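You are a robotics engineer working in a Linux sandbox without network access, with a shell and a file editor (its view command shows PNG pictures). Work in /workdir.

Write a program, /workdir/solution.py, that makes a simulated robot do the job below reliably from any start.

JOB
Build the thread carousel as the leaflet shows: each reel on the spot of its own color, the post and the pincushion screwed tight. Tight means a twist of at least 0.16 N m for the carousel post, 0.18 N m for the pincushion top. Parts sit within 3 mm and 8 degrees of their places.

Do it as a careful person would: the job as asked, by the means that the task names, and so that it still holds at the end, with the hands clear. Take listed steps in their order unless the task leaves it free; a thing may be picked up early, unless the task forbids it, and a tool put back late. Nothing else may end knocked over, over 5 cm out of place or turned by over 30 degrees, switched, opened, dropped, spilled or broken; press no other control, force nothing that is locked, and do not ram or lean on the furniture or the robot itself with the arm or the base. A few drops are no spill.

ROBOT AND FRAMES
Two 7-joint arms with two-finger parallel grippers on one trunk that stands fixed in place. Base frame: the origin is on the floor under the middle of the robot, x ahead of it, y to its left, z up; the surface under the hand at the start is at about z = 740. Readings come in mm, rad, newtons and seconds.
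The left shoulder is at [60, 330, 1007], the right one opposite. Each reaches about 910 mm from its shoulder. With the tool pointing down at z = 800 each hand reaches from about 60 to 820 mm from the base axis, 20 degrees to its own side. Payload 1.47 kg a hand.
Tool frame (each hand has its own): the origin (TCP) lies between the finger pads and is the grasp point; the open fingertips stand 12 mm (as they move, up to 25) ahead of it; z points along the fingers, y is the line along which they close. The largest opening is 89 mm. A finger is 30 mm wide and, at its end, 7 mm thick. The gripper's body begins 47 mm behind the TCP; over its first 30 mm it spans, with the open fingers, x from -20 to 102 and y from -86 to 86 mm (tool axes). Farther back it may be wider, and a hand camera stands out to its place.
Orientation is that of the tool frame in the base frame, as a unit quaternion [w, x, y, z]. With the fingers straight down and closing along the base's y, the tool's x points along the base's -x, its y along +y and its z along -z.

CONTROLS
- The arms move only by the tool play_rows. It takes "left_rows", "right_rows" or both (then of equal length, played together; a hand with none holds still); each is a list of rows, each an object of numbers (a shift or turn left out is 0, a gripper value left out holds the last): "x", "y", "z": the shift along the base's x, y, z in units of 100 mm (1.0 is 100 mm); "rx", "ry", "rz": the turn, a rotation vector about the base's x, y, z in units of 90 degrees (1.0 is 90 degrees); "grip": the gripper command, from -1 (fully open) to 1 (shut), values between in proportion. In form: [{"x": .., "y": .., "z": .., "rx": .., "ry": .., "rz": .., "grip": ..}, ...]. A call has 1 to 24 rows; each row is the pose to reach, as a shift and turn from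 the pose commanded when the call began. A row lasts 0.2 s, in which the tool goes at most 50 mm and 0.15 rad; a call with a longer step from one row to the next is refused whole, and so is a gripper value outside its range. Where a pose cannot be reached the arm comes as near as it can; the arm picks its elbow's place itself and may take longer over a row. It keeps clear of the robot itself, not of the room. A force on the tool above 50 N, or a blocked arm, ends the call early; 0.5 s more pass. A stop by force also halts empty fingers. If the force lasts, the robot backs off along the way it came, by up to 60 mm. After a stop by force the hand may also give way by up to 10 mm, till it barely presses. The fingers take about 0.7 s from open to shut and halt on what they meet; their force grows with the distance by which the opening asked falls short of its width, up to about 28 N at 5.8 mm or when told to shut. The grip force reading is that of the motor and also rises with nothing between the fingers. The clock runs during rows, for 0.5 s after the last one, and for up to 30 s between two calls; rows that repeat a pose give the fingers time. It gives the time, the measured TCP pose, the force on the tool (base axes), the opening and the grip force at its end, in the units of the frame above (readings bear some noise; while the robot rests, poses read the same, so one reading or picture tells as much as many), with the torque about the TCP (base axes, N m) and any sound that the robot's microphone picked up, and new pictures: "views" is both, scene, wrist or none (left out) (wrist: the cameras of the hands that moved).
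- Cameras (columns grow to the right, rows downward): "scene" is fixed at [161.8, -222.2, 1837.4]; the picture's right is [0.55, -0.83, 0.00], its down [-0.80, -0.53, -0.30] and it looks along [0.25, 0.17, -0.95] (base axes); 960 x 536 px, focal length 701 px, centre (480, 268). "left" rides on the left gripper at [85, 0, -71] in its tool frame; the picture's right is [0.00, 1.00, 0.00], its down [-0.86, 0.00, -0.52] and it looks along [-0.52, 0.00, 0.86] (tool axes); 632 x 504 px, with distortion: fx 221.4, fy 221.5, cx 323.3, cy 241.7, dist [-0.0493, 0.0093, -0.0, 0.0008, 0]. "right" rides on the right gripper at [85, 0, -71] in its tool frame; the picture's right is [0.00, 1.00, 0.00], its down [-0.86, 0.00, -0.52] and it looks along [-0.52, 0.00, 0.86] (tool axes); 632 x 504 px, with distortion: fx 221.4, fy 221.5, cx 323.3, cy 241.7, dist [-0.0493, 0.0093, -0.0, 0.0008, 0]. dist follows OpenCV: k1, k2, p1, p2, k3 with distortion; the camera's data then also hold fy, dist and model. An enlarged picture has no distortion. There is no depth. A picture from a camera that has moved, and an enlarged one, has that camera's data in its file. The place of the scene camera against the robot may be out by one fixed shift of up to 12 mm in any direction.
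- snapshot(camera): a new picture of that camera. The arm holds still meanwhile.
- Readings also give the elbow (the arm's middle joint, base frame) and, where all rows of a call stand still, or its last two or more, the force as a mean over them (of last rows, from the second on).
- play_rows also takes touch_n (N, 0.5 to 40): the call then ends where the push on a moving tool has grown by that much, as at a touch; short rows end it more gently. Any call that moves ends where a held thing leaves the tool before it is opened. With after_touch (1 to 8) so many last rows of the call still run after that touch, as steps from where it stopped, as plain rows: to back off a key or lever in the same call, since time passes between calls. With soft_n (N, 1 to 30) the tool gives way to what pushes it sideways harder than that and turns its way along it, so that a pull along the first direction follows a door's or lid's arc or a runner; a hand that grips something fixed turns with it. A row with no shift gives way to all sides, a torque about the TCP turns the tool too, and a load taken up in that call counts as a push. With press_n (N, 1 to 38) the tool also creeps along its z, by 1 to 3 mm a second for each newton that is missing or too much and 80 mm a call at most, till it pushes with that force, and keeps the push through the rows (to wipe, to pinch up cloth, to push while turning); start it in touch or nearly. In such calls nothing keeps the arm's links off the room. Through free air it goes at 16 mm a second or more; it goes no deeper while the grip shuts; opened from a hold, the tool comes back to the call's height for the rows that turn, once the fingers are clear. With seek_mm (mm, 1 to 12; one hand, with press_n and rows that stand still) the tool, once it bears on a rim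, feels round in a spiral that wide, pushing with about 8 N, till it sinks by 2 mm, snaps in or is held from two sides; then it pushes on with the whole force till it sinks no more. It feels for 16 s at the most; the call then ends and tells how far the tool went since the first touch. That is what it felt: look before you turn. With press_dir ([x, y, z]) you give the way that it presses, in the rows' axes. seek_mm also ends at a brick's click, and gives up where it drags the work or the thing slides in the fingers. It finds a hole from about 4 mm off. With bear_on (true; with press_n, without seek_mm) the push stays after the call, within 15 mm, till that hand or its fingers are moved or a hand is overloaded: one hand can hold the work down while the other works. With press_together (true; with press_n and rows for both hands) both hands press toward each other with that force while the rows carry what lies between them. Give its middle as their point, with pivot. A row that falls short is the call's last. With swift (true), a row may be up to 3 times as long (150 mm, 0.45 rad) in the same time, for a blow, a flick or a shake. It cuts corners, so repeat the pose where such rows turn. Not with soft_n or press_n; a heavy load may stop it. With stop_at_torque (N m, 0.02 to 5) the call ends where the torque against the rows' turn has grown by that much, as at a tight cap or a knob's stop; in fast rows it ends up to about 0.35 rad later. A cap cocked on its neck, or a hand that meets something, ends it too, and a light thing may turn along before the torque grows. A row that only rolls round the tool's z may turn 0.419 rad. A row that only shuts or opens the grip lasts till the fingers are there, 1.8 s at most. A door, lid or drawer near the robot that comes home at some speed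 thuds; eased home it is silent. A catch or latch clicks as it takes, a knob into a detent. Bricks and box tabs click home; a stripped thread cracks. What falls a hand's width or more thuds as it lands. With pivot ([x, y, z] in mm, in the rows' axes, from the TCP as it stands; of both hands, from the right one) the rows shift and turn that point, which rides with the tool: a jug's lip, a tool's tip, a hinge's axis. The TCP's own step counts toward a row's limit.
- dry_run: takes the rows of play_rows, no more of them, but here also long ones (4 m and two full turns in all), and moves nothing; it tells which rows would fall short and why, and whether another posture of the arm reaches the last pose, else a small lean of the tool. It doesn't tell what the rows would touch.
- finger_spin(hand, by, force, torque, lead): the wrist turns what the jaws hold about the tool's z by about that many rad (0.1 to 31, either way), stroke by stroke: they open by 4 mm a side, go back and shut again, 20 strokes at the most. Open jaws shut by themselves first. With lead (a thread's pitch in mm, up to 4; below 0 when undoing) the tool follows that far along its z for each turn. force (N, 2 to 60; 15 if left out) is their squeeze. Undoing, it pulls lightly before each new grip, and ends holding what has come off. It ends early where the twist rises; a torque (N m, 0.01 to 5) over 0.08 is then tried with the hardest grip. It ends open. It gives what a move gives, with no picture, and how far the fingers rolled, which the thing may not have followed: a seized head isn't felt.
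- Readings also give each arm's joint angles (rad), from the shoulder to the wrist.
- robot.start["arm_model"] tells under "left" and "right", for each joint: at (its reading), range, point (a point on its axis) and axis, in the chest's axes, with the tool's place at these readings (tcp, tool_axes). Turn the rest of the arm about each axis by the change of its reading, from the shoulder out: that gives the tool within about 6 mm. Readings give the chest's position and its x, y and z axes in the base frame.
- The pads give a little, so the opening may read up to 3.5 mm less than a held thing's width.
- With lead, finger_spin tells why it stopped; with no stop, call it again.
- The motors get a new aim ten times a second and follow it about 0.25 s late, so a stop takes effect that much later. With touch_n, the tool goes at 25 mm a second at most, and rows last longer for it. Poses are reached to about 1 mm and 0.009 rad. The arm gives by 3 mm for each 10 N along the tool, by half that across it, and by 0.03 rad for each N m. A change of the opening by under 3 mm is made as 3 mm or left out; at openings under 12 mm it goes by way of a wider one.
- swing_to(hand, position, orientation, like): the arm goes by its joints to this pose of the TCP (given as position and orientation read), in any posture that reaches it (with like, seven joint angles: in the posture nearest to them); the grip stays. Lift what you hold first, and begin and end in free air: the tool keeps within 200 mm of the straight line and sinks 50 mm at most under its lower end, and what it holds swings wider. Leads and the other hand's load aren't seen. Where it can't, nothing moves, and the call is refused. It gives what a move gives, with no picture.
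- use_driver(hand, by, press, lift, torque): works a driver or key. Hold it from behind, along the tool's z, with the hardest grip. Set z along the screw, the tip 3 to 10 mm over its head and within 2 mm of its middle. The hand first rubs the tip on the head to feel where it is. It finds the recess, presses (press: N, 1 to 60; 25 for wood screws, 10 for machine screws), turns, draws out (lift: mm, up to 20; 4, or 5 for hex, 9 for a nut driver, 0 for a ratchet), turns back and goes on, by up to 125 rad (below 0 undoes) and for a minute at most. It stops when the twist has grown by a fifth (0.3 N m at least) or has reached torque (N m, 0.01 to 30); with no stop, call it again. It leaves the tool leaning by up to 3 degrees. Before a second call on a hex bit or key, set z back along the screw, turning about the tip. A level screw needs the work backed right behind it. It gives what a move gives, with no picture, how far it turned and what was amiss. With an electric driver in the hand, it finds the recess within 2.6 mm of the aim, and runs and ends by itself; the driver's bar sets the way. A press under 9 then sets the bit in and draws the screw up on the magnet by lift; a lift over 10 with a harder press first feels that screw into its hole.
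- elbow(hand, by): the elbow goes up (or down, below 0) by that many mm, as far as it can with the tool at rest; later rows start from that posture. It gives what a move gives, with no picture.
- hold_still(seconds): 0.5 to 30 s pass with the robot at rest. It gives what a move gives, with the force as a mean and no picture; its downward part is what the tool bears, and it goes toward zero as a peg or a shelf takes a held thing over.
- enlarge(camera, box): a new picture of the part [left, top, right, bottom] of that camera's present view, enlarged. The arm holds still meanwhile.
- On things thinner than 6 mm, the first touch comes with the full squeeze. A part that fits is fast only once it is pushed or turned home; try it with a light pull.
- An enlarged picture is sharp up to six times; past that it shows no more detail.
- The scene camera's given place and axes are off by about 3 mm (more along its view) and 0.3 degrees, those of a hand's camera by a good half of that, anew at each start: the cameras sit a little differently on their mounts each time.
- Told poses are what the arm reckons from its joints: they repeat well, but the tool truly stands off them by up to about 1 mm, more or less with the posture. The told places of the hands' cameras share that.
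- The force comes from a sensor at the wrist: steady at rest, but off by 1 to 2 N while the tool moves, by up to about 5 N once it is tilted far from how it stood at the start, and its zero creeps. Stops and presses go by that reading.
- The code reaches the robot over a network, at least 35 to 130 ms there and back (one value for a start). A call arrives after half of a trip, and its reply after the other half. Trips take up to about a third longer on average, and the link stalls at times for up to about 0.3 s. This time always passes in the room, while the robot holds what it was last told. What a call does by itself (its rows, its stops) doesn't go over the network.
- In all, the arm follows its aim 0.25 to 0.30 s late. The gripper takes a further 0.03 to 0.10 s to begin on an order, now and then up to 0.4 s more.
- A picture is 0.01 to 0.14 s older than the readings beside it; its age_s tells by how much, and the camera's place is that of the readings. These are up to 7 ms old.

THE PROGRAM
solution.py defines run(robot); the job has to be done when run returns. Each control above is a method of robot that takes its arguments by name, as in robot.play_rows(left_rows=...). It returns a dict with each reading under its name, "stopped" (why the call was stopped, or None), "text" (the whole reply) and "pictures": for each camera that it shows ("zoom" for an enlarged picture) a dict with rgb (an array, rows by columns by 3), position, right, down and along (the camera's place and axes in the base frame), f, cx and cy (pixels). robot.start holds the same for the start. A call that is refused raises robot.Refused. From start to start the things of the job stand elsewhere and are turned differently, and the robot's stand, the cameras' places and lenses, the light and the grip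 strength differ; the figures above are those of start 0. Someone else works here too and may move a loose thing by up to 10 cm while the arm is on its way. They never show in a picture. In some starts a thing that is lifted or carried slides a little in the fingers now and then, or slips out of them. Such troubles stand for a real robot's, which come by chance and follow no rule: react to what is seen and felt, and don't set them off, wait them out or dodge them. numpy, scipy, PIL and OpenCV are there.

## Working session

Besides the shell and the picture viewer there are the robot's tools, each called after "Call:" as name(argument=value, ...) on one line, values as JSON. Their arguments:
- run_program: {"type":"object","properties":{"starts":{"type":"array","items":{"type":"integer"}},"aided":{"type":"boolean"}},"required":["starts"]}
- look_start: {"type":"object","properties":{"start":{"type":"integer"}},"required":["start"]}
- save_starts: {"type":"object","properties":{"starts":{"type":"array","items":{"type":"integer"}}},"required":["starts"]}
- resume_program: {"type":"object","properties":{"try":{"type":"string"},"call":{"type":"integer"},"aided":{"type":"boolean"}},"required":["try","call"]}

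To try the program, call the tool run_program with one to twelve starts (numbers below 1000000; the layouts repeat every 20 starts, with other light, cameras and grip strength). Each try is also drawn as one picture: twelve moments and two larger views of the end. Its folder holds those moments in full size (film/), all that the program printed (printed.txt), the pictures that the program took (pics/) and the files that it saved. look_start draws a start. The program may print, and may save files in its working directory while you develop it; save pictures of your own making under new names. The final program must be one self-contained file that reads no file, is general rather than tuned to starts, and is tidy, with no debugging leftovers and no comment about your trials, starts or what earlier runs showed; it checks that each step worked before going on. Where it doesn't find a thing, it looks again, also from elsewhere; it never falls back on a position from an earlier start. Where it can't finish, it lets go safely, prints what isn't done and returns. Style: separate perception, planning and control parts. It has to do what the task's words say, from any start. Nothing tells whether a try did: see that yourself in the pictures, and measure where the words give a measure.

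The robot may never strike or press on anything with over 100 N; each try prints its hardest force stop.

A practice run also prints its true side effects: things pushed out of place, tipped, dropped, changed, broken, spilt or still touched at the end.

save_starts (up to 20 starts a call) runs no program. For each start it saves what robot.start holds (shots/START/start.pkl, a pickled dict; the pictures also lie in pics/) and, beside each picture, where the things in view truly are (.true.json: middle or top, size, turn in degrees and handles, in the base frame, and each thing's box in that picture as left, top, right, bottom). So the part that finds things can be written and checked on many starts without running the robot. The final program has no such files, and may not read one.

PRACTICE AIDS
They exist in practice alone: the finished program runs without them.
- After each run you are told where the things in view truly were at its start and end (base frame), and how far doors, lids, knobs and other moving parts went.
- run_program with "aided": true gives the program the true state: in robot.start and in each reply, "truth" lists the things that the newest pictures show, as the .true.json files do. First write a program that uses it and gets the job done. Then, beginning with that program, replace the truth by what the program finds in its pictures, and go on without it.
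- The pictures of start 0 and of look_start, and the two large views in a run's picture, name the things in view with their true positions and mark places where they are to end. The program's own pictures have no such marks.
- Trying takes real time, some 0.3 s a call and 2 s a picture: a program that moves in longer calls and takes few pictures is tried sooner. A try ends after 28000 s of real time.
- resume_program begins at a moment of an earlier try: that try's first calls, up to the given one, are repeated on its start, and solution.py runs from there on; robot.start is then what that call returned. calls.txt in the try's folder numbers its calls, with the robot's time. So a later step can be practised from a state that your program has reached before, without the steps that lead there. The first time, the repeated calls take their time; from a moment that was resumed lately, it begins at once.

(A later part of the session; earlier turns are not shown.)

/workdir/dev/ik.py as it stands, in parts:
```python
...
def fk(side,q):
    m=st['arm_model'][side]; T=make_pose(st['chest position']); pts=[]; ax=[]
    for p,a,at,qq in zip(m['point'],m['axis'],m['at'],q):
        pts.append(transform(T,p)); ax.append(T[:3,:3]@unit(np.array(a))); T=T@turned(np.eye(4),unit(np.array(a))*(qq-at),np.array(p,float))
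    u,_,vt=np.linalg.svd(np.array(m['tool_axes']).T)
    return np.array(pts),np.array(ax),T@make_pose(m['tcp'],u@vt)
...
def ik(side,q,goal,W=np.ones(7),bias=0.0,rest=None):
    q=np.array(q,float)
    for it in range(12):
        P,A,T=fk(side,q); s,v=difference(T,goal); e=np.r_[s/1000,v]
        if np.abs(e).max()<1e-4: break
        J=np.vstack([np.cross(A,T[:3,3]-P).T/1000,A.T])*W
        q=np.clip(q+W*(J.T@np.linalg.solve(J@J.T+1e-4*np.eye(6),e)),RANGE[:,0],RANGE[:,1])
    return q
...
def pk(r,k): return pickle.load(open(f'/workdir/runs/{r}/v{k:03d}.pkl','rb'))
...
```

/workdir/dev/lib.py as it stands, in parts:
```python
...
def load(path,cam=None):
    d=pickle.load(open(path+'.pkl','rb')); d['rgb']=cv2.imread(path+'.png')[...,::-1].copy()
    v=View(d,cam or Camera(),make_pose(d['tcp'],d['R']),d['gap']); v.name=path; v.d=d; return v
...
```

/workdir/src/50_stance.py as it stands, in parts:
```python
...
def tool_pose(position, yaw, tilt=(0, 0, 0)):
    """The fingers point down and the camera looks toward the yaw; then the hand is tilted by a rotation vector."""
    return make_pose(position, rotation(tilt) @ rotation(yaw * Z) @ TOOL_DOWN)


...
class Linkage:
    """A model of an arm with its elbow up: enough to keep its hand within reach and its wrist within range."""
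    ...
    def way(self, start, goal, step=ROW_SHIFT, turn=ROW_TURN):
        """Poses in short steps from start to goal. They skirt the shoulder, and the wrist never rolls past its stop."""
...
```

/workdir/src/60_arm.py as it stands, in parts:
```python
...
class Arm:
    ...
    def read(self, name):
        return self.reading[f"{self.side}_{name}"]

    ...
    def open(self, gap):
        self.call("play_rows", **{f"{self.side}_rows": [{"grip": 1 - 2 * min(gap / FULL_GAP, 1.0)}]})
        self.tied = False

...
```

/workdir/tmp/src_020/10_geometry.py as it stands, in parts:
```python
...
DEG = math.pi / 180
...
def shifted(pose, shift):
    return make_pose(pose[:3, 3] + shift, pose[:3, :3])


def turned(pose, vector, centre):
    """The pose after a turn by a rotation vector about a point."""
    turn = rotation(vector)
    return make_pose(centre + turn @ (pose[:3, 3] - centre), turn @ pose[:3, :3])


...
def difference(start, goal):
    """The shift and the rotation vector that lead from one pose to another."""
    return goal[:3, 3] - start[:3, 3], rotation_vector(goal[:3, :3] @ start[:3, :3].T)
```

```bash
cd /workdir && cat dev/ik.py dev/hooks.py dev/resume.sh dev/sum.sh dev/ed.py dev/t_track.py
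```

```text
exec(open('/workdir/dev/lib.py').read())
st=pickle.load(open('/workdir/shots/0/start.pkl','rb'))
def fk(side,q):
    m=st['arm_model'][side]; T=make_pose(st['chest position']); pts=[]; ax=[]
    for p,a,at,qq in zip(m['point'],m['axis'],m['at'],q):
        pts.append(transform(T,p)); ax.append(T[:3,:3]@unit(np.array(a))); T=T@turned(np.eye(4),unit(np.array(a))*(qq-at),np.array(p,float))
    u,_,vt=np.linalg.svd(np.array(m['tool_axes']).T)
    return np.array(pts),np.array(ax),T@make_pose(m['tcp'],u@vt)
RANGE=np.array(st['arm_model']['right']['range'])
def ik(side,q,goal,W=np.ones(7),bias=0.0,rest=None):
    q=np.array(q,float)
    for it in range(12):
        P,A,T=fk(side,q); s,v=difference(T,goal); e=np.r_[s/1000,v]
        if np.abs(e).max()<1e-4: break
        J=np.vstack([np.cross(A,T[:3,3]-P).T/1000,A.T])*W
        q=np.clip(q+W*(J.T@np.linalg.solve(J@J.T+1e-4*np.eye(6),e)),RANGE[:,0],RANGE[:,1])
    return q
def follow(side,q,goal,**k):
    L=Linkage(fk(side,q)[0][0]); out=[]
    for p in L.way(fk(side,q)[2],goal,22,0.07): q=ik(side,q,p,**k); out.append(q)
    return out
def pk(r,k): return pickle.load(open(f'/workdir/runs/{r}/v{k:03d}.pkl','rb'))
if __name__=='__main__':
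    r='035_start16'
    for a,b in ((10,12),(12,14),(14,16),(16,18),(20,21),(21,22),(22,23),(23,24)):
        A,B=pk(r,a),pk(r,b); q=follow(A['side'],A['q'],fk(B['side'],B['q'])[2])[-1]; print(np.array(B['q']),q-B['q'])
    A=pk(r,24); qe=[0.904,-1.047,-0.78,2.459,-0.653,1.576,-1.127]; print(np.array(A['q']),follow('right',A['q'],fk('right',qe)[2])[-1])


# ---- dev hooks ----
import base64, io, pickle, time, traceback
np.set_printoptions(precision=2, suppress=True, linewidth=200)
_count = [0]; _robot = [None]; _job = [None]
_enlarge = Arm.enlarge
def _saving(self, box):
    view = _enlarge(self, box)
    d = dict(self.reading["pictures"]["zoom"]); rgb = d.pop("rgb")
    d.update(tcp=self.pose[:3, 3], R=self.pose[:3, :3], gap=self.gap, q=self.read("joint angles"), side=self.side,
             time=self.reading["time_s"], correction=self.camera.correction, table=self.camera.table_colour)
    if _job[0]: d["things"] = [(t.kind.name, t.colour, t.pose, type(t.carrier).__name__) for t in _job[0].bench.things]
    view.name = f"v{_count[0]:03d}"; _count[0] += 1
    cv2.imwrite(view.name + ".jpg", np.asarray(rgb)[..., ::-1], [cv2.IMWRITE_JPEG_QUALITY, 96])
    pickle.dump(d, open(view.name + ".pkl", "wb"))
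    return view
Arm.enlarge = _saving
_call = Arm.call
def _calling(self, control, **arguments):
    reply = _call(self, control, **arguments)
    extra = {k: v for k, v in reply.items() if not k.startswith(("left", "right", "chest")) and k not in ("text", "pictures", "truth", "stopped", "time_s")}
    extra = {k: v for k, v in extra.items() if not k.startswith("stopped in")}
    if extra and control != "enlarge": print("   !", reply.get("time_s"), extra)
    if reply.get("stopped") and "as much as was asked" not in reply["stopped"]: print("   ! stop", reply["time_s"], reply["stopped"][:200])
    return reply
Arm.call = _calling
_weigh = Hand.weigh_up_load
def _weighing(self, leeway=1.0):
    before = self.load.pose.copy(); _weigh(self, leeway)
    shift, vector = difference(before, self.load.pose)
    if leeway < 2 and (np.linalg.norm(shift) > 1 or np.linalg.norm(vector) > 0.02) and "truth" in _robot[0].start:
        truth = _robot[0].snapshot(camera=self.arm.side)["truth"]
        truth = [t for t in (truth["things"] if isinstance(truth, dict) else truth) if "centre" in t]
        t = min(truth, key=lambda t: np.linalg.norm(t["centre"] - self.load.middle))
        print("   TRUTH", t["name"], "true-new", t["centre"] - self.load.middle, "true-old", t["centre"] - transform(before, self.load.kind.middle), "tilt", t.get("tilt"), "est", round(lean(self.load.pose) / DEG, 1), round(lean(before) / DEG, 1))
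Hand.weigh_up_load = _weighing
_init = Job.__init__
def _initing(self, robot): _init(self, robot); _job[0] = self
Job.__init__ = _initing
_CLASSES = {c.__name__: c for c in (Job, Hand, Arm, Planner, Bench, Thing, Step, Leaflet, Linkage, Camera)}
class _P(pickle.Pickler):
    def persistent_id(self, o):
        if isinstance(o, Kind): return ("kind", o.name)
        if o is _robot[0]: return ("robot", "")
        if isinstance(o, type) and o.__name__ in _CLASSES: return ("class", o.__name__)
        if isinstance(o, np.ndarray) and o.dtype == np.uint8 and o.ndim == 3: return ("rgb", o.shape)
class _U(pickle.Unpickler):
    def persistent_load(self, p):
        return {"kind": lambda: next(k for k in KIT if k.name == p[1]), "robot": lambda: _robot[0], "class": lambda: _CLASSES[p[1]], "rgb": lambda: np.zeros(p[1], np.uint8)}[p[0]]()
def checkpoint(job, step):
    now = max(h.arm.reading["time_s"] for h in job.hands)
    print(f"STEP {job.steps.index(step) if False else [s is step for s in job.steps].index(True)} {step} t={now}")
    if [s is step for s in job.steps].index(True) >= globals().get("STOP_AT", 99): raise SystemError("dev stop")
    with open(f"state_{now:.1f}.pkl", "wb") as f: _P(f).dump(job)
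_run = run
def run(robot):
    _robot[0] = robot
    try:
        if "RESUME" in globals():
            job = _job[0] = _U(io.BytesIO(base64.b64decode(RESUME))).load()
            new = leaflet_steps(job.bench.spot_colours)
            for a, b in zip(new, job.steps):
                a.part = b.part; a.done = getattr(b, "done", False) or (bool(b.part) and "done" not in b.__dict__)
                if a.part: a.part.local[2, 3] = a.place[2, 3]
            job.steps = new
            for h in job.hands: h.arm.reading.update(robot.start); h.arm.tied = False
            for k, v in vars(Bench()).items(): job.bench.__dict__.setdefault(k, v)
            job.bench.middle_line = job.bench.first(BASE).middle[1]
            try: job.build()
            finally: job.finish()
        else:
            _run(robot)
    except SystemError:
        pass
    except Exception:
        print(traceback.format_exc()[-900:])
    print(" " * 3000)
#!/bin/bash
# resume.sh RUN TIME [extra files] : builds a solution that goes on from that checkpoint; prints the call number
cd /workdir
echo "RESUME = '$(base64 -w0 runs/$1/state_$2.pkl)'" > tmp/resume.py
grep " $2 s" runs/$1/calls.txt
shift; shift
dev/build.sh tmp/resume.py "$@"
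#!/bin/bash
# sum.sh RUN : the notable lines of each start
for d in /workdir/runs/$1_start*; do echo "== $(basename $d)"; awk '/^STEP/{s=$2; next} /TROUBLE|SLID|TRUTH|STUCK|NOT |skew|Error|Trouble|! stop|^stock \[.+\]|twists|File.*line|FINAL|!|done|built|posture/{print s": "$0}' $d/printed.txt | sed 's/  */ /g' | cut -c1-${2:-190} | head -${3:-30}; done
def sub(f,a,b):
    f='/workdir/src/'+f if not f.startswith('/') else f
    s=open(f).read(); assert s.count(a)==1,(f,s.count(a),a); open(f,'w').write(s.replace(a,b))
def between(f,a,b,new):
    f='/workdir/src/'+f if not f.startswith('/') else f
    s=open(f).read(); i=s.index(a); j=s.index(b,i) if b else len(s); open(f,'w').write(s[:i]+new+s[j:])
exec(open('/workdir/dev/lib.py').read())
_CL={c.__name__:c for c in (Job,Hand,Arm,Planner,Bench,Thing,Step,Leaflet,Linkage,Camera)}
class _U(pickle.Unpickler):
    def persistent_load(self,p):
        return {"kind":lambda:next(k for k in KIT if k.name==p[1]),"robot":lambda:None,"class":lambda:_CL[p[1]],"rgb":lambda:np.zeros(p[1],np.uint8)}[p[0]]()
def state(run,t):
    fs=sorted(glob.glob(f'runs/{run}/state_*.pkl'),key=lambda f:float(f.split('_')[-1][:-4]))
    f=[f for f in fs if float(f.split('_')[-1][:-4])>=t][0]
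    return _U(open(f,'rb')).load()
if __name__=='__main__':
  for run,v0 in (('020_start11',135),('020_start7',104),('020_start10',45),('020_start8',52)):
    cams={}; vs=[loadv(f'runs/{run}/v{k:03d}',cams,True) for k in range(v0,v0+20)]
    job=state(run,vs[-1].d['time']); b=job.bench; b.touched=np.zeros((0,3)); b.forget_loose_parts()
    base=b.first(BASE); p0=base.pose.copy(); base.pose=turned(shifted(p0,np.array([50,-70,0])),0.9*Z,base.middle+[50,-70,0])
    t=time.time(); b.track_base(vs); print(run,len(b.things),difference(p0,base.pose),round(time.time()-t,1))
```

```bash
cd /workdir && cat dev/lib.py && python - <<'E'
import pickle
st=pickle.load(open('/workdir/shots/0/start.pkl','rb'))
for s in ('left','right'):
    for k,v in st['arm_model'][s].items(): print(s,k,v)
E
sed 's/  */ /g' runs/035_start16/printed.txt | cut -c1-220 | head -60; cat tmp/stop.py; cat tmp/spy3.py; cat dev/t_facet.py
```

```text
import sys,pickle,glob,os,time,json
for f in sorted(glob.glob('/workdir/src/*.py')): exec(compile(open(f).read(),f,'exec'))
np.set_printoptions(precision=2,suppress=True,linewidth=180)
def load(path,cam=None):
    d=pickle.load(open(path+'.pkl','rb')); d['rgb']=cv2.imread(path+'.png')[...,::-1].copy()
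    v=View(d,cam or Camera(),make_pose(d['tcp'],d['R']),d['gap']); v.name=path; v.d=d; return v
def truth(i):
    th={}
    for f in glob.glob(f'/workdir/shots/{i%20}/pics/*.true.json'):
        for t in json.load(open(f))['things']: th[(t['name'],tuple(t['centre']))]=t
    return list(th)
def draw(view,things,others=()):
    im=view.rgb[...,::-1].copy()
    for kind,pose in things:
        sc=view.scale(transform(pose,kind.middle))
        for u in outline(view,kind,pose,others,max(6/sc,.5))[1]: cv2.circle(im,(int(round(u[0])),int(round(u[1]))),1,(255,255,0),-1)
    return im
def mont(ims,out,cols,w=None):
    ims=list(ims)
    if w: ims=[cv2.resize(i,(w,int(w*ims[0].shape[0]/ims[0].shape[1])),interpolation=cv2.INTER_AREA) for i in ims]
    while len(ims)%cols: ims.append(ims[0]*0)
    cv2.imwrite(out,np.vstack([np.hstack(ims[i:i+cols]) for i in range(0,len(ims),cols)]))
def tablecol(views):
    g=np.array([[x,y,740] for x in range(250,620,12) for y in range(-600,600,12)],float)
    return np.median(np.vstack([sample(v.rgb,v.project(g[v.frames(g)])) for v in views if v.frames(g).any()]),0)
def survey_views(run):
    out=[]
    for h in 'lr':
        cam=Camera(); vs=[load(f'{run}/s{h}{k}{ab}',cam) for k in range(3) for ab in 'ab']; cam.table_colour=tablecol(vs); out+=vs
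    return out
def loadv(path,cams,use=False):
    d=pickle.load(open(path+'.pkl','rb')); d['rgb']=cv2.imread(path+'.jpg')[...,::-1].copy()
    cam=cams.setdefault(d['side'],Camera())
    if use: cam.correction=d['correction']; cam.table_colour=d['table']
    v=View(d,cam,make_pose(d['tcp'],d['R']),d['gap']); v.name=path; v.d=d; return v
def survey8(run,n=16):
    cams={}; vs=[loadv(f'{run}/v{k:03d}',cams) for k in range(n)]
    for c in cams.values(): c.table_colour=table_colour([v for v in vs if v.camera is c],740)
    return vs
def one(path): return loadv(path,{},True)
left at [0.75311, -0.28972, -0.10821, 1.99561, -0.03124, 1.43396, -2.48744]
left range [[-3.05433, 3.05433], [-2.02458, 2.05949], [-3.05433, 3.05433], [-0.05236, 3.15905], [-3.05433, 3.05433], [-1.65806, 3.10669], [-3.05433, 3.05433]]
left point [[60.0, 330.0, 0.0], [60.0, 330.0, 0.0], [-1.1, 387.2, 280.8], [39.3, 357.2, 295.7], [318.5, 146.3, 325.8], [318.5, 146.3, 325.8], [378.9, 100.1, 228.8]]
left axis [[0.0, 0.0, -1.0], [0.6839, 0.7295, 0.0], [0.2084, -0.1953, -0.9583], [0.6045, 0.796, -0.0308], [-0.7865, 0.6024, 0.1362], [0.6081, 0.7938, 0.0], [-0.0002, 0.0001, 1.0]]
left slides [False, False, False, False, False, False, False]
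left tcp [378.9, 100.1, 79.0]
left tool_axes [[-1.0, -0.0005, -0.0002], [-0.0005, 1.0, -0.0001], [0.0002, -0.0001, -1.0]]
right at [1.22138, -0.48939, -0.92991, 2.17276, -0.40282, 1.298, -2.67576]
right range [[-3.05433, 3.05433], [-2.02458, 2.05949], [-3.05433, 3.05433], [-0.05236, 3.15905], [-3.05433, 3.05433], [-1.65806, 3.10669], [-3.05433, 3.05433]]
right point [[60.0, -330.0, 0.0], [60.0, -330.0, 0.0], [12.8, -459.4, 258.6], [61.9, -447.8, 273.4], [387.4, -318.1, 250.2], [387.4, -318.1, 250.2], [455.4, -284.0, 153.3]]
right axis [[0.0, 0.0, 1.0], [-0.9396, 0.3423, 0.0], [-0.1609, -0.4417, 0.8826], [-0.3196, 0.8694, 0.3768], [0.8607, 0.4327, -0.2682], [-0.4493, 0.8934, -0.0009], [0.0016, -0.0002, -1.0]]
right slides [False, False, False, False, False, False, False]
right tcp [455.7, -284.0, 3.5]
right tool_axes [[-1.0, -0.0002, -0.0016], [-0.0002, 1.0, -0.0002], [0.0016, -0.0002, -1.0]]
stock [] v000
[('base', [427.0, 100.0, 771.0], 0, 0.62), ('upper tier', [484.0, -168.0, 751.0], 0, 0.63), ('post', [283.0, -80.0, 755.0], 93, 0.68), ('pincushion', [268.0, 433.0, 764.0], 0, 0.63), ('tape measure', [263.0, -194.0, 750.
calibrated right [0.03 1.04 0.58] [-0.15 -0.01 -0.05] [425.39 99.93 740.01] 0.08
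 elbow right 230.0 [0.904, -1.047, -0.78, 2.459, -0.653, 1.576, -1.127] [340.5, -400.1, 1000.0]
 -> 45.0 [0.002, -0.67, -0.197, 2.515, -0.127, 1.293, -1.688] [339.4, -400.9, 999.6]
calibrated left [ 1. -0.39 0.6 ] [-0.14 0.07 -0.07] [425.45 100.1 740.08] 0.15
STEP 0 post t=89.8
 elbow left 188.0 [0.548, -0.831, -0.822, 2.381, -0.576, 1.433, -1.557] [339.9, 499.6, 1000.0]
 -> 40.0 [-0.267, -0.524, -0.23, 2.417, -0.122, 1.241, -1.997] [340.1, 499.1, 1000.3]
 shift lying post right 22 1 50.6 [345. -60. 740.] 0.0
 settle post v030 [ 354.48 -116.03 759.94] [-0.74 -2.48 0.02] -0.2 0.69 0.83
 grip 26.5 [-0.3, 0.2, 0.5] [0.232, 0.026, 0.642, 2.714, -0.934, 0.485, -0.972]
 held v031 [ 0.27 0.23 -0.14] 0.73 0.66
 elbow right 175.0 [-0.852, -0.848, 1.913, 1.983, -0.293, 1.484, 2.087] [338.8, -48.1, 942.5]
 -> 48.0 [-1.459, -0.431, 2.677, 1.936, -0.691, 1.726, 2.456] [339.0, -48.3, 943.0]
 elbow right 81.0 [-1.379, -0.658, 2.573, 1.955, -0.565, 1.522, 2.498] [338.7, -49.2, 852.5]
 -> 52.0 [-1.552, -0.609, 2.77, 1.941, -0.651, 1.585, 2.569] [338.7, -48.7, 853.0]
 held v032 [-0.17 -0.47 -0.17] 0.79 0.68
 down [ 0.44 -0.69 0.25] stopped in row 5 (right hand): the force on the tool changed
 posture [-1.278, -0.457, 2.47, 1.943, -0.644, 1.698, 2.391]
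 ! 131.9 {'the right upper arm leant on something, up to 45 N': '', 'hardest press of base, trunk or arm so far': '44 N', 'stops so far': 1}
 ! stop 131.9 stopped in row 22 (right hand): the arm was blocked; the commanded pose is now the measured one
TROUBLE: the right hand was stopped: stopped in row 22 (right hand): the arm was blocked; the commanded pose is now the measured one.
 ! 133.0 {'the right upper arm leant on something, up to 44 N': '', 'hardest press of base, trunk or arm so far': '44 N', 'stops so far': 1}
 ! 135.9 {'the right upper arm leant on something, up to 102 N': '', 'hardest press of base, trunk or arm so far': '100 N', 'stops so far': 2}
 ! stop 135.9 stopped in row 2 (right hand): the arm was blocked (upper arm on something outside); the commanded pose is now the measured one
TROUBLE: the right hand was stopped: stopped in row 2 (right hand): the arm was blocked (upper arm on something outside); the commanded pose is now the measured one.
 ! 136.9 {'the right upper arm leant on something, up to 69 N': '', 'hardest press of base, trunk or arm so far': '100 N', 'stops so far': 2}
 ! 139.8 {'the right upper arm leant on something, up to 83 N': '', 'hardest press of base, trunk or arm so far': '100 N', 'stops so far': 3}
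 ! stop 139.8 stopped in row 2 (right hand): the arm was blocked (upper arm on something outside); the commanded pose is now the measured one
TROUBLE: the right hand was stopped: stopped in row 2 (right hand): the arm was blocked (upper arm on something outside); the commanded pose is now the measured one.
 ! 140.8 {'the right upper arm leant on something, up to 78 N': '', 'hardest press of base, trunk or arm so far': '100 N', 'stops so far': 3}
 ! 143.8 {'the right upper arm leant on something, up to 100 N': '', 'hardest press of base, trunk or arm so far': '100 N', 'stops so far': 4}
 ! stop 143.8 stopped in row 2 (right hand): the arm was blocked (upper arm on something outside); the commanded pose is now the measured one
TROUBLE: the right hand was stopped: stopped in row 2 (right hand): the arm was blocked (upper arm on something outside); the commanded pose is now the measured one.
 ! 144.9 {'the right upper arm leant on something, up to 86 N': '', 'hardest press of base, trunk or arm so far': '100 N', 'stops so far': 4}
 ! 145.8 {'the right upper arm leant on something, up to 84 N': '', 'hardest press of base, trunk or arm so far': '100 N', 'stops so far': 5}
 ! stop 145.8 stopped in row 2 (right hand): the arm was blocked (upper arm on something outside); the commanded pose is now the measured one
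TROUBLE: the right hand was stopped: stopped in row 2 (right hand): the arm was blocked (upper arm on something outside); the commanded pose is now the measured one.
Giving up: 5 attempts have failed.
 ! 146.8 {'the right upper arm leant on something, up to 93 N': '', 'hardest press of base, trunk or arm so far': '100 N', 'stops so far': 5}
 ! 149.5 {'the right upper arm leant on something, up to 128 N': '', 'hardest press of base, trunk or arm so far': '128 N', 'stops so far': 6}
 ! stop 149.5 stopped in row 2 (right hand): the arm was blocked (upper arm on something outside); the commanded pose is now the measured one
TROUBLE: the right hand was stopped: stopped in row 2 (right hand): the arm was blocked (upper arm on something outside); the commanded pose is now the measured one.
 ! 150.6 {'the right upper arm leant on something, up to 114 N': '', 'hardest press of base, trunk or arm so far': '128 N', 'stops so far': 7}
 ! stop 150.6 stopped in row 1 (right hand): the arm was blocked (upper arm on something outside); the commanded pose is now the measured one
 ! 153.3 {'the right upper arm leant on something, up to 143 N': '', 'hardest press of base, trunk or arm so far': '143 N', 'stops so far': 8}
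 ! stop 153.3 stopped in row 2 (right hand): the arm was blocked (upper arm on something outside); the commanded pose is now the measured one
TROUBLE: the right hand was stopped: stopped in row 2 (right hand): the arm was blocked (upper arm on something outside); the commanded pose is now the measured one.
 ! 154.3 {'the right upper arm leant on something, up to 127 N': '', 'hardest press of base, trunk or arm so far': '143 N', 'stops so far': 8}
 ! 156.8 {'the right upper arm leant on something, up to 162 N': '', 'hardest press of base, trunk or arm so far': '161 N', 'stops so far': 9}
 ! stop 156.8 stopped in row 2 (right hand): the arm was blocked; the commanded pose is now the measured one
TROUBLE: the right hand was stopped: stopped in row 2 (right hand): the arm was blocked; the commanded pose is now the measured one.
 ! 157.7 {'the right upper arm leant on something, up to 144 N': '', 'hardest press of base, trunk or arm so far': '161 N', 'stops so far': 9}
 ! 160.1 {'the right upper arm leant on something, up to 162 N': '', 'hardest press of base, trunk or arm so far': '162 N', 'stops so far': 10}
 ! stop 160.1 stopped in row 3 (right hand): the arm was blocked (upper arm on something outside); the commanded pose is now the measured one
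TROUBLE: the right hand was stopped: stopped in row 3 (right hand): the arm was blocked (upper arm on something outside); the commanded pose is now the measured one.
 ! 160.9 {'the right upper arm leant on something, up to 158 N': '', 'hardest press of base, trunk or arm so far': '162 N', 'stops so far': 10}
 ! 162.0 {'the right upper arm leant on something, up to 154 N': '', 'hardest press of base, trunk or arm so far': '162 N', 'stops so far': 11}
 ! stop 162.0 stopped in row 3 (right hand): the arm was blocked (upper arm on something outside); the commanded pose is now the measured one
STOP_AT = 2
def phase(v,c,Ns=(16,18,20,24)):
    a=np.arange(360)*DEG; r=np.arange(2.3,3.7,0.02); c=c.copy()
    for it in range(4):
        P=c+r[None,:,None]*np.stack([np.cos(a),np.sin(a),0*a],-1)[:,None]
        g=sample(cv2.GaussianBlur(v.rgb.astype(np.float32),(0,0),0.8),v.project(P)); s=np.linalg.norm(g[:,4:]-g[:,:-4],axis=2)
        w=s**4; R=(w*r[2:-2]).sum(1)/w.sum(1)
        A=np.column_stack([np.cos(a),np.sin(a),np.ones(360)]); x=np.linalg.lstsq(A,R,rcond=None)[0]; c[:2]+=x[:2]
        if it==1: r=np.arange(x[2]-.3,x[2]+.3,0.01)
    res=np.clip(R-A@x,-.06,.06); H={N:(res*np.exp(1j*N*a)).mean() for N in Ns}
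    return H

STOP_AT = 1
def _facet(self, post, tag):
    self.bench.settle(self.look_from(post, 200, 0.5), post, 3)
    c = transform(post.pose, 159 * Z)
    H = phase(self.arm.look(np.array([c]), 8), c, (16,))[16]
    print("   spy", tag, round(np.angle(H) / 16 / DEG, 1), round(abs(H) * 1000))
def _post(self, step):
    post, gap = step.part, COLLAR_WIDTH + 16
    self.run_down(step, POST_THREAD + STROKE, RELEASE_PLAY)
    self.arm.open(gap)
    self.arm.move(shifted(self.arm.aim, 70 * Z))
    post.local = step.place
    yaw = next(yaw for yaw in self.planner.collar_yaws(post, gap, self.arm.aim) if self.reaches(collar_grasp(post, yaw), collar_grasp(post, yaw - 1)))
    _facet(self, post, "spun")
    for angle, press in ((0.55, 8), (0.55, 8), (0.9, 4)):
        rise = self.planner.lift(collar_grasp(post, yaw), gap, post.top)
        self.travel(shifted(collar_grasp(post, yaw), rise * Z))
        self.arm.move(collar_grasp(post, yaw))
        idle = self.twist(post.middle)
        self.arm.shut(tied=True)
        idle2 = self.twist(post.middle); force = self.arm.read("grasp_force")
        self.arm.turn(angle, post.middle, 0.04, press_n=press, press_dir=[0, 0, -1])
        twist = self.twist(post.middle)
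        self.arm.open(gap)
        idle3 = self.twist(post.middle)
        self.arm.move(shifted(self.arm.aim, rise * Z))
        _facet(self, post, f"{angle} idle {idle:.2f} {idle2:.2f} twist {twist:.2f} idle {idle3:.2f} grip {force}")
    view = self.look_from(post.carrier, 280, self.linkage.roll(self.arm.aim), margin=45)
    self.bench.track_base([view])
    return 1
Hand.screw_post = _post
exec(open('/workdir/dev/lib.py').read())
import re
def phase(v,c,Ns=(16,18,20,24)):
    a=np.arange(360)*DEG; r=np.arange(2.3,3.7,0.02); c=c.copy()
    for it in range(4):
        P=c+r[None,:,None]*np.stack([np.cos(a),np.sin(a),0*a],-1)[:,None]
        g=sample(cv2.GaussianBlur(v.rgb.astype(np.float32),(0,0),0.8),v.project(P)); s=np.linalg.norm(g[:,4:]-g[:,:-4],axis=2)
        w=s**4; R=(w*r[2:-2]).sum(1)/w.sum(1)
        A=np.column_stack([np.cos(a),np.sin(a),np.ones(360)]); x=np.linalg.lstsq(A,R,rcond=None)[0]; c[:2]+=x[:2]
        if it==1: r=np.arange(x[2]-.3,x[2]+.3,0.01)
    res=np.clip(R-A@x,-.06,.06); H={N:(res*np.exp(1j*N*a)).mean() for N in Ns}
    return H
if __name__=='__main__':
  for R in sys.argv[1:]:
    out=[]
    txt=open(f'runs/{R}/printed.txt').read(); txt=txt[txt.index('STEP 9 '):] if 'STEP 9 ' in txt else ''
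    for m in re.finditer(r'settle post (v\d+) \[ *([\d.]+) +([\d.-]+) +([\d.]+)',txt):
        H=phase(one(f'runs/{R}/'+m[1]),np.array([float(m[2]),float(m[3]),923.0])); N=max(H,key=lambda n:abs(H[n]))
        out.append(f"{m[1]} N{N} {np.angle(H[N])/N/DEG:5.1f} ({abs(H[N])*1000:.0f})")
    print(R,' | '.join(out))
```

```bash
cd /workdir && cat > dev/t_sway.py <<'E'
exec(open('/workdir/dev/ik.py').read().split("if __name__")[0])
def sway(side,q):
    P,A,T=fk(side,q); return Linkage(P[0]).sway(T,P[3]), P[3]
def run(side,q,goal):
    L=Linkage(fk(side,q)[0][0]); out=[sway(side,q)[0]]; ey=[]
    for p in L.way(fk(side,q)[2],goal):
        T=fk(side,q)[2]; s,v=difference(T,p)
        q=ik(side,q,shifted(turned(T,v/2,T[:3,3]),s/2)); q=ik(side,q,p); a,e=sway(side,q); out.append(a); ey.append(e[1])
    return np.array(out),np.array(ey),q
np.set_printoptions(precision=0)
A=pk('035_start16',24); print(run('right',A['q'],tool_pose([340,-400,1000],-90*DEG)))
q=[-1.278,-0.457,2.47,1.943,-0.644,1.698,2.391]; T=fk('right',q)[2]; print(T)
print(run('right',ik('right',q,shifted(T,50*Z)),tool_pose([340,-400,1000],-90*DEG)))
print(run('right',ik('right',q,shifted(T,50*Z)),tool_pose([480,-400,1000],-90*DEG)))
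q=[0.002, -0.67, -0.197, 2.515, -0.127, 1.293, -1.688]
for goal in (tool_pose([300,-450,850],0),tool_pose([300,-450,850],90*DEG),tool_pose([300,-450,850],130*DEG),tool_pose([425,100,900],130*DEG),tool_pose([425,100,900],0*DEG)):
    print(run('right',q,goal)[:2])
E
python dev/t_sway.py; ls runs/035_start16 | grep -v '^v' | head -20; grep -c . runs/035_start12/calls.txt
```

```text
(array([  1.,   2.,   2.,   4.,   7.,  12.,  19.,  28.,  40.,  54.,  70.,  88., 107., 128., 148., 169., 188., 206., 222., 236.]), array([-280., -297., -314., -332., -349., -367., -385., -403., -421., -438., -455., -470., -484., -497., -509., -519., -529., -537., -545.]), array([ 1., -1., -1.,  2., -1.,  2., -1.]))
[[  0.  -1.   0. 339.]
 [ -0.  -0.  -1. -50.]
 [  1.   0.  -0. 954.]
 [  0.   0.   0.   1.]]
(array([ 60.,  47.,  32.,  15.,   3.,  23.,  45.,  68.,  92., 117., 142., 166., 190., 213., 235., 254., 270., 281., 289., 291., 290., 284., 275.]), array([-207., -232., -259., -288., -317., -348., -379., -410., -440., -470., -497., -523., -545., -565., -582., -596., -606., -614., -619., -623., -624., -624.]), array([-2.,  2.,  2.,  2., -1.,  2., -1.]))
(array([ 60.,  48.,  35.,  20.,   4.,  13.,  31.,  51.,  72.,  94., 116., 137., 159., 179., 197., 213., 227., 238., 246., 252., 254., 254., 251.]), array([-205., -228., -252., -277., -303., -330., -357., -383., -409., -435., -459., -481., -501., -519., -535., -549., -561., -571., -580., -587., -592., -596.]), array([-1.,  1.,  2.,  2., -1.,  2., -1.]))
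(array([ 45.,  40.,  34.,  29.,  24.,  19.,  14.,   9.,   4.,   1.,   6.,  11.,  15.,  20.,  25.,  30.,  35.,  39.,  44.,  49.,  53.,  58.,  62.,  67.,  71.,  75.,  79.,  84.,
        88.,  92.,  96.,  99., 103., 107., 110., 114.]), array([-335., -329., -323., -317., -311., -305., -300., -294., -289., -283., -278., -272., -267., -262., -257., -252., -247., -243., -238., -234., -229., -225., -221., -217.,
       -213., -209., -206., -203., -199., -196., -194., -191., -188., -186., -184.]))
(array([45., 40., 35., 31., 26., 22., 17., 13.,  8.,  4.,  1.,  5.,  9., 13., 17., 21., 25., 29., 32., 36., 39., 42., 45., 47., 50.]), array([-335., -329., -323., -317., -312., -306., -300., -295., -290., -285., -280., -275., -271., -266., -262., -258., -255., -252., -249., -246., -244., -242., -241., -240.]))
(array([45., 40., 36., 32., 28., 24., 19., 15., 11.,  7.,  3.,  1.,  4.,  8., 11., 14., 17., 20., 23., 25.]), array([-335., -329., -323., -317., -312., -306., -301., -296., -291., -286., -282., -278., -274., -271., -268., -265., -264., -262., -261.]))
(array([45., 27., 10.,  6., 20., 33., 43., 51., 55., 56., 54., 47., 37., 21.,  1., 20., 40., 54., 62., 67.]), array([-336., -332., -328., -324., -320., -316., -311., -307., -303., -299., -296., -295., -294., -295., -295., -291., -282., -269., -253.]))
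(array([45., 32., 19.,  8.,  1.,  6.,  9.,  8.,  5.,  1.,  8., 16., 23.]), array([-348., -355., -359., -358., -353., -343., -329., -312., -293., -272., -250., -226.]))
calls.txt
film
film.png
pics
printed.txt
solution.py
state_89.8.pkl
644
```

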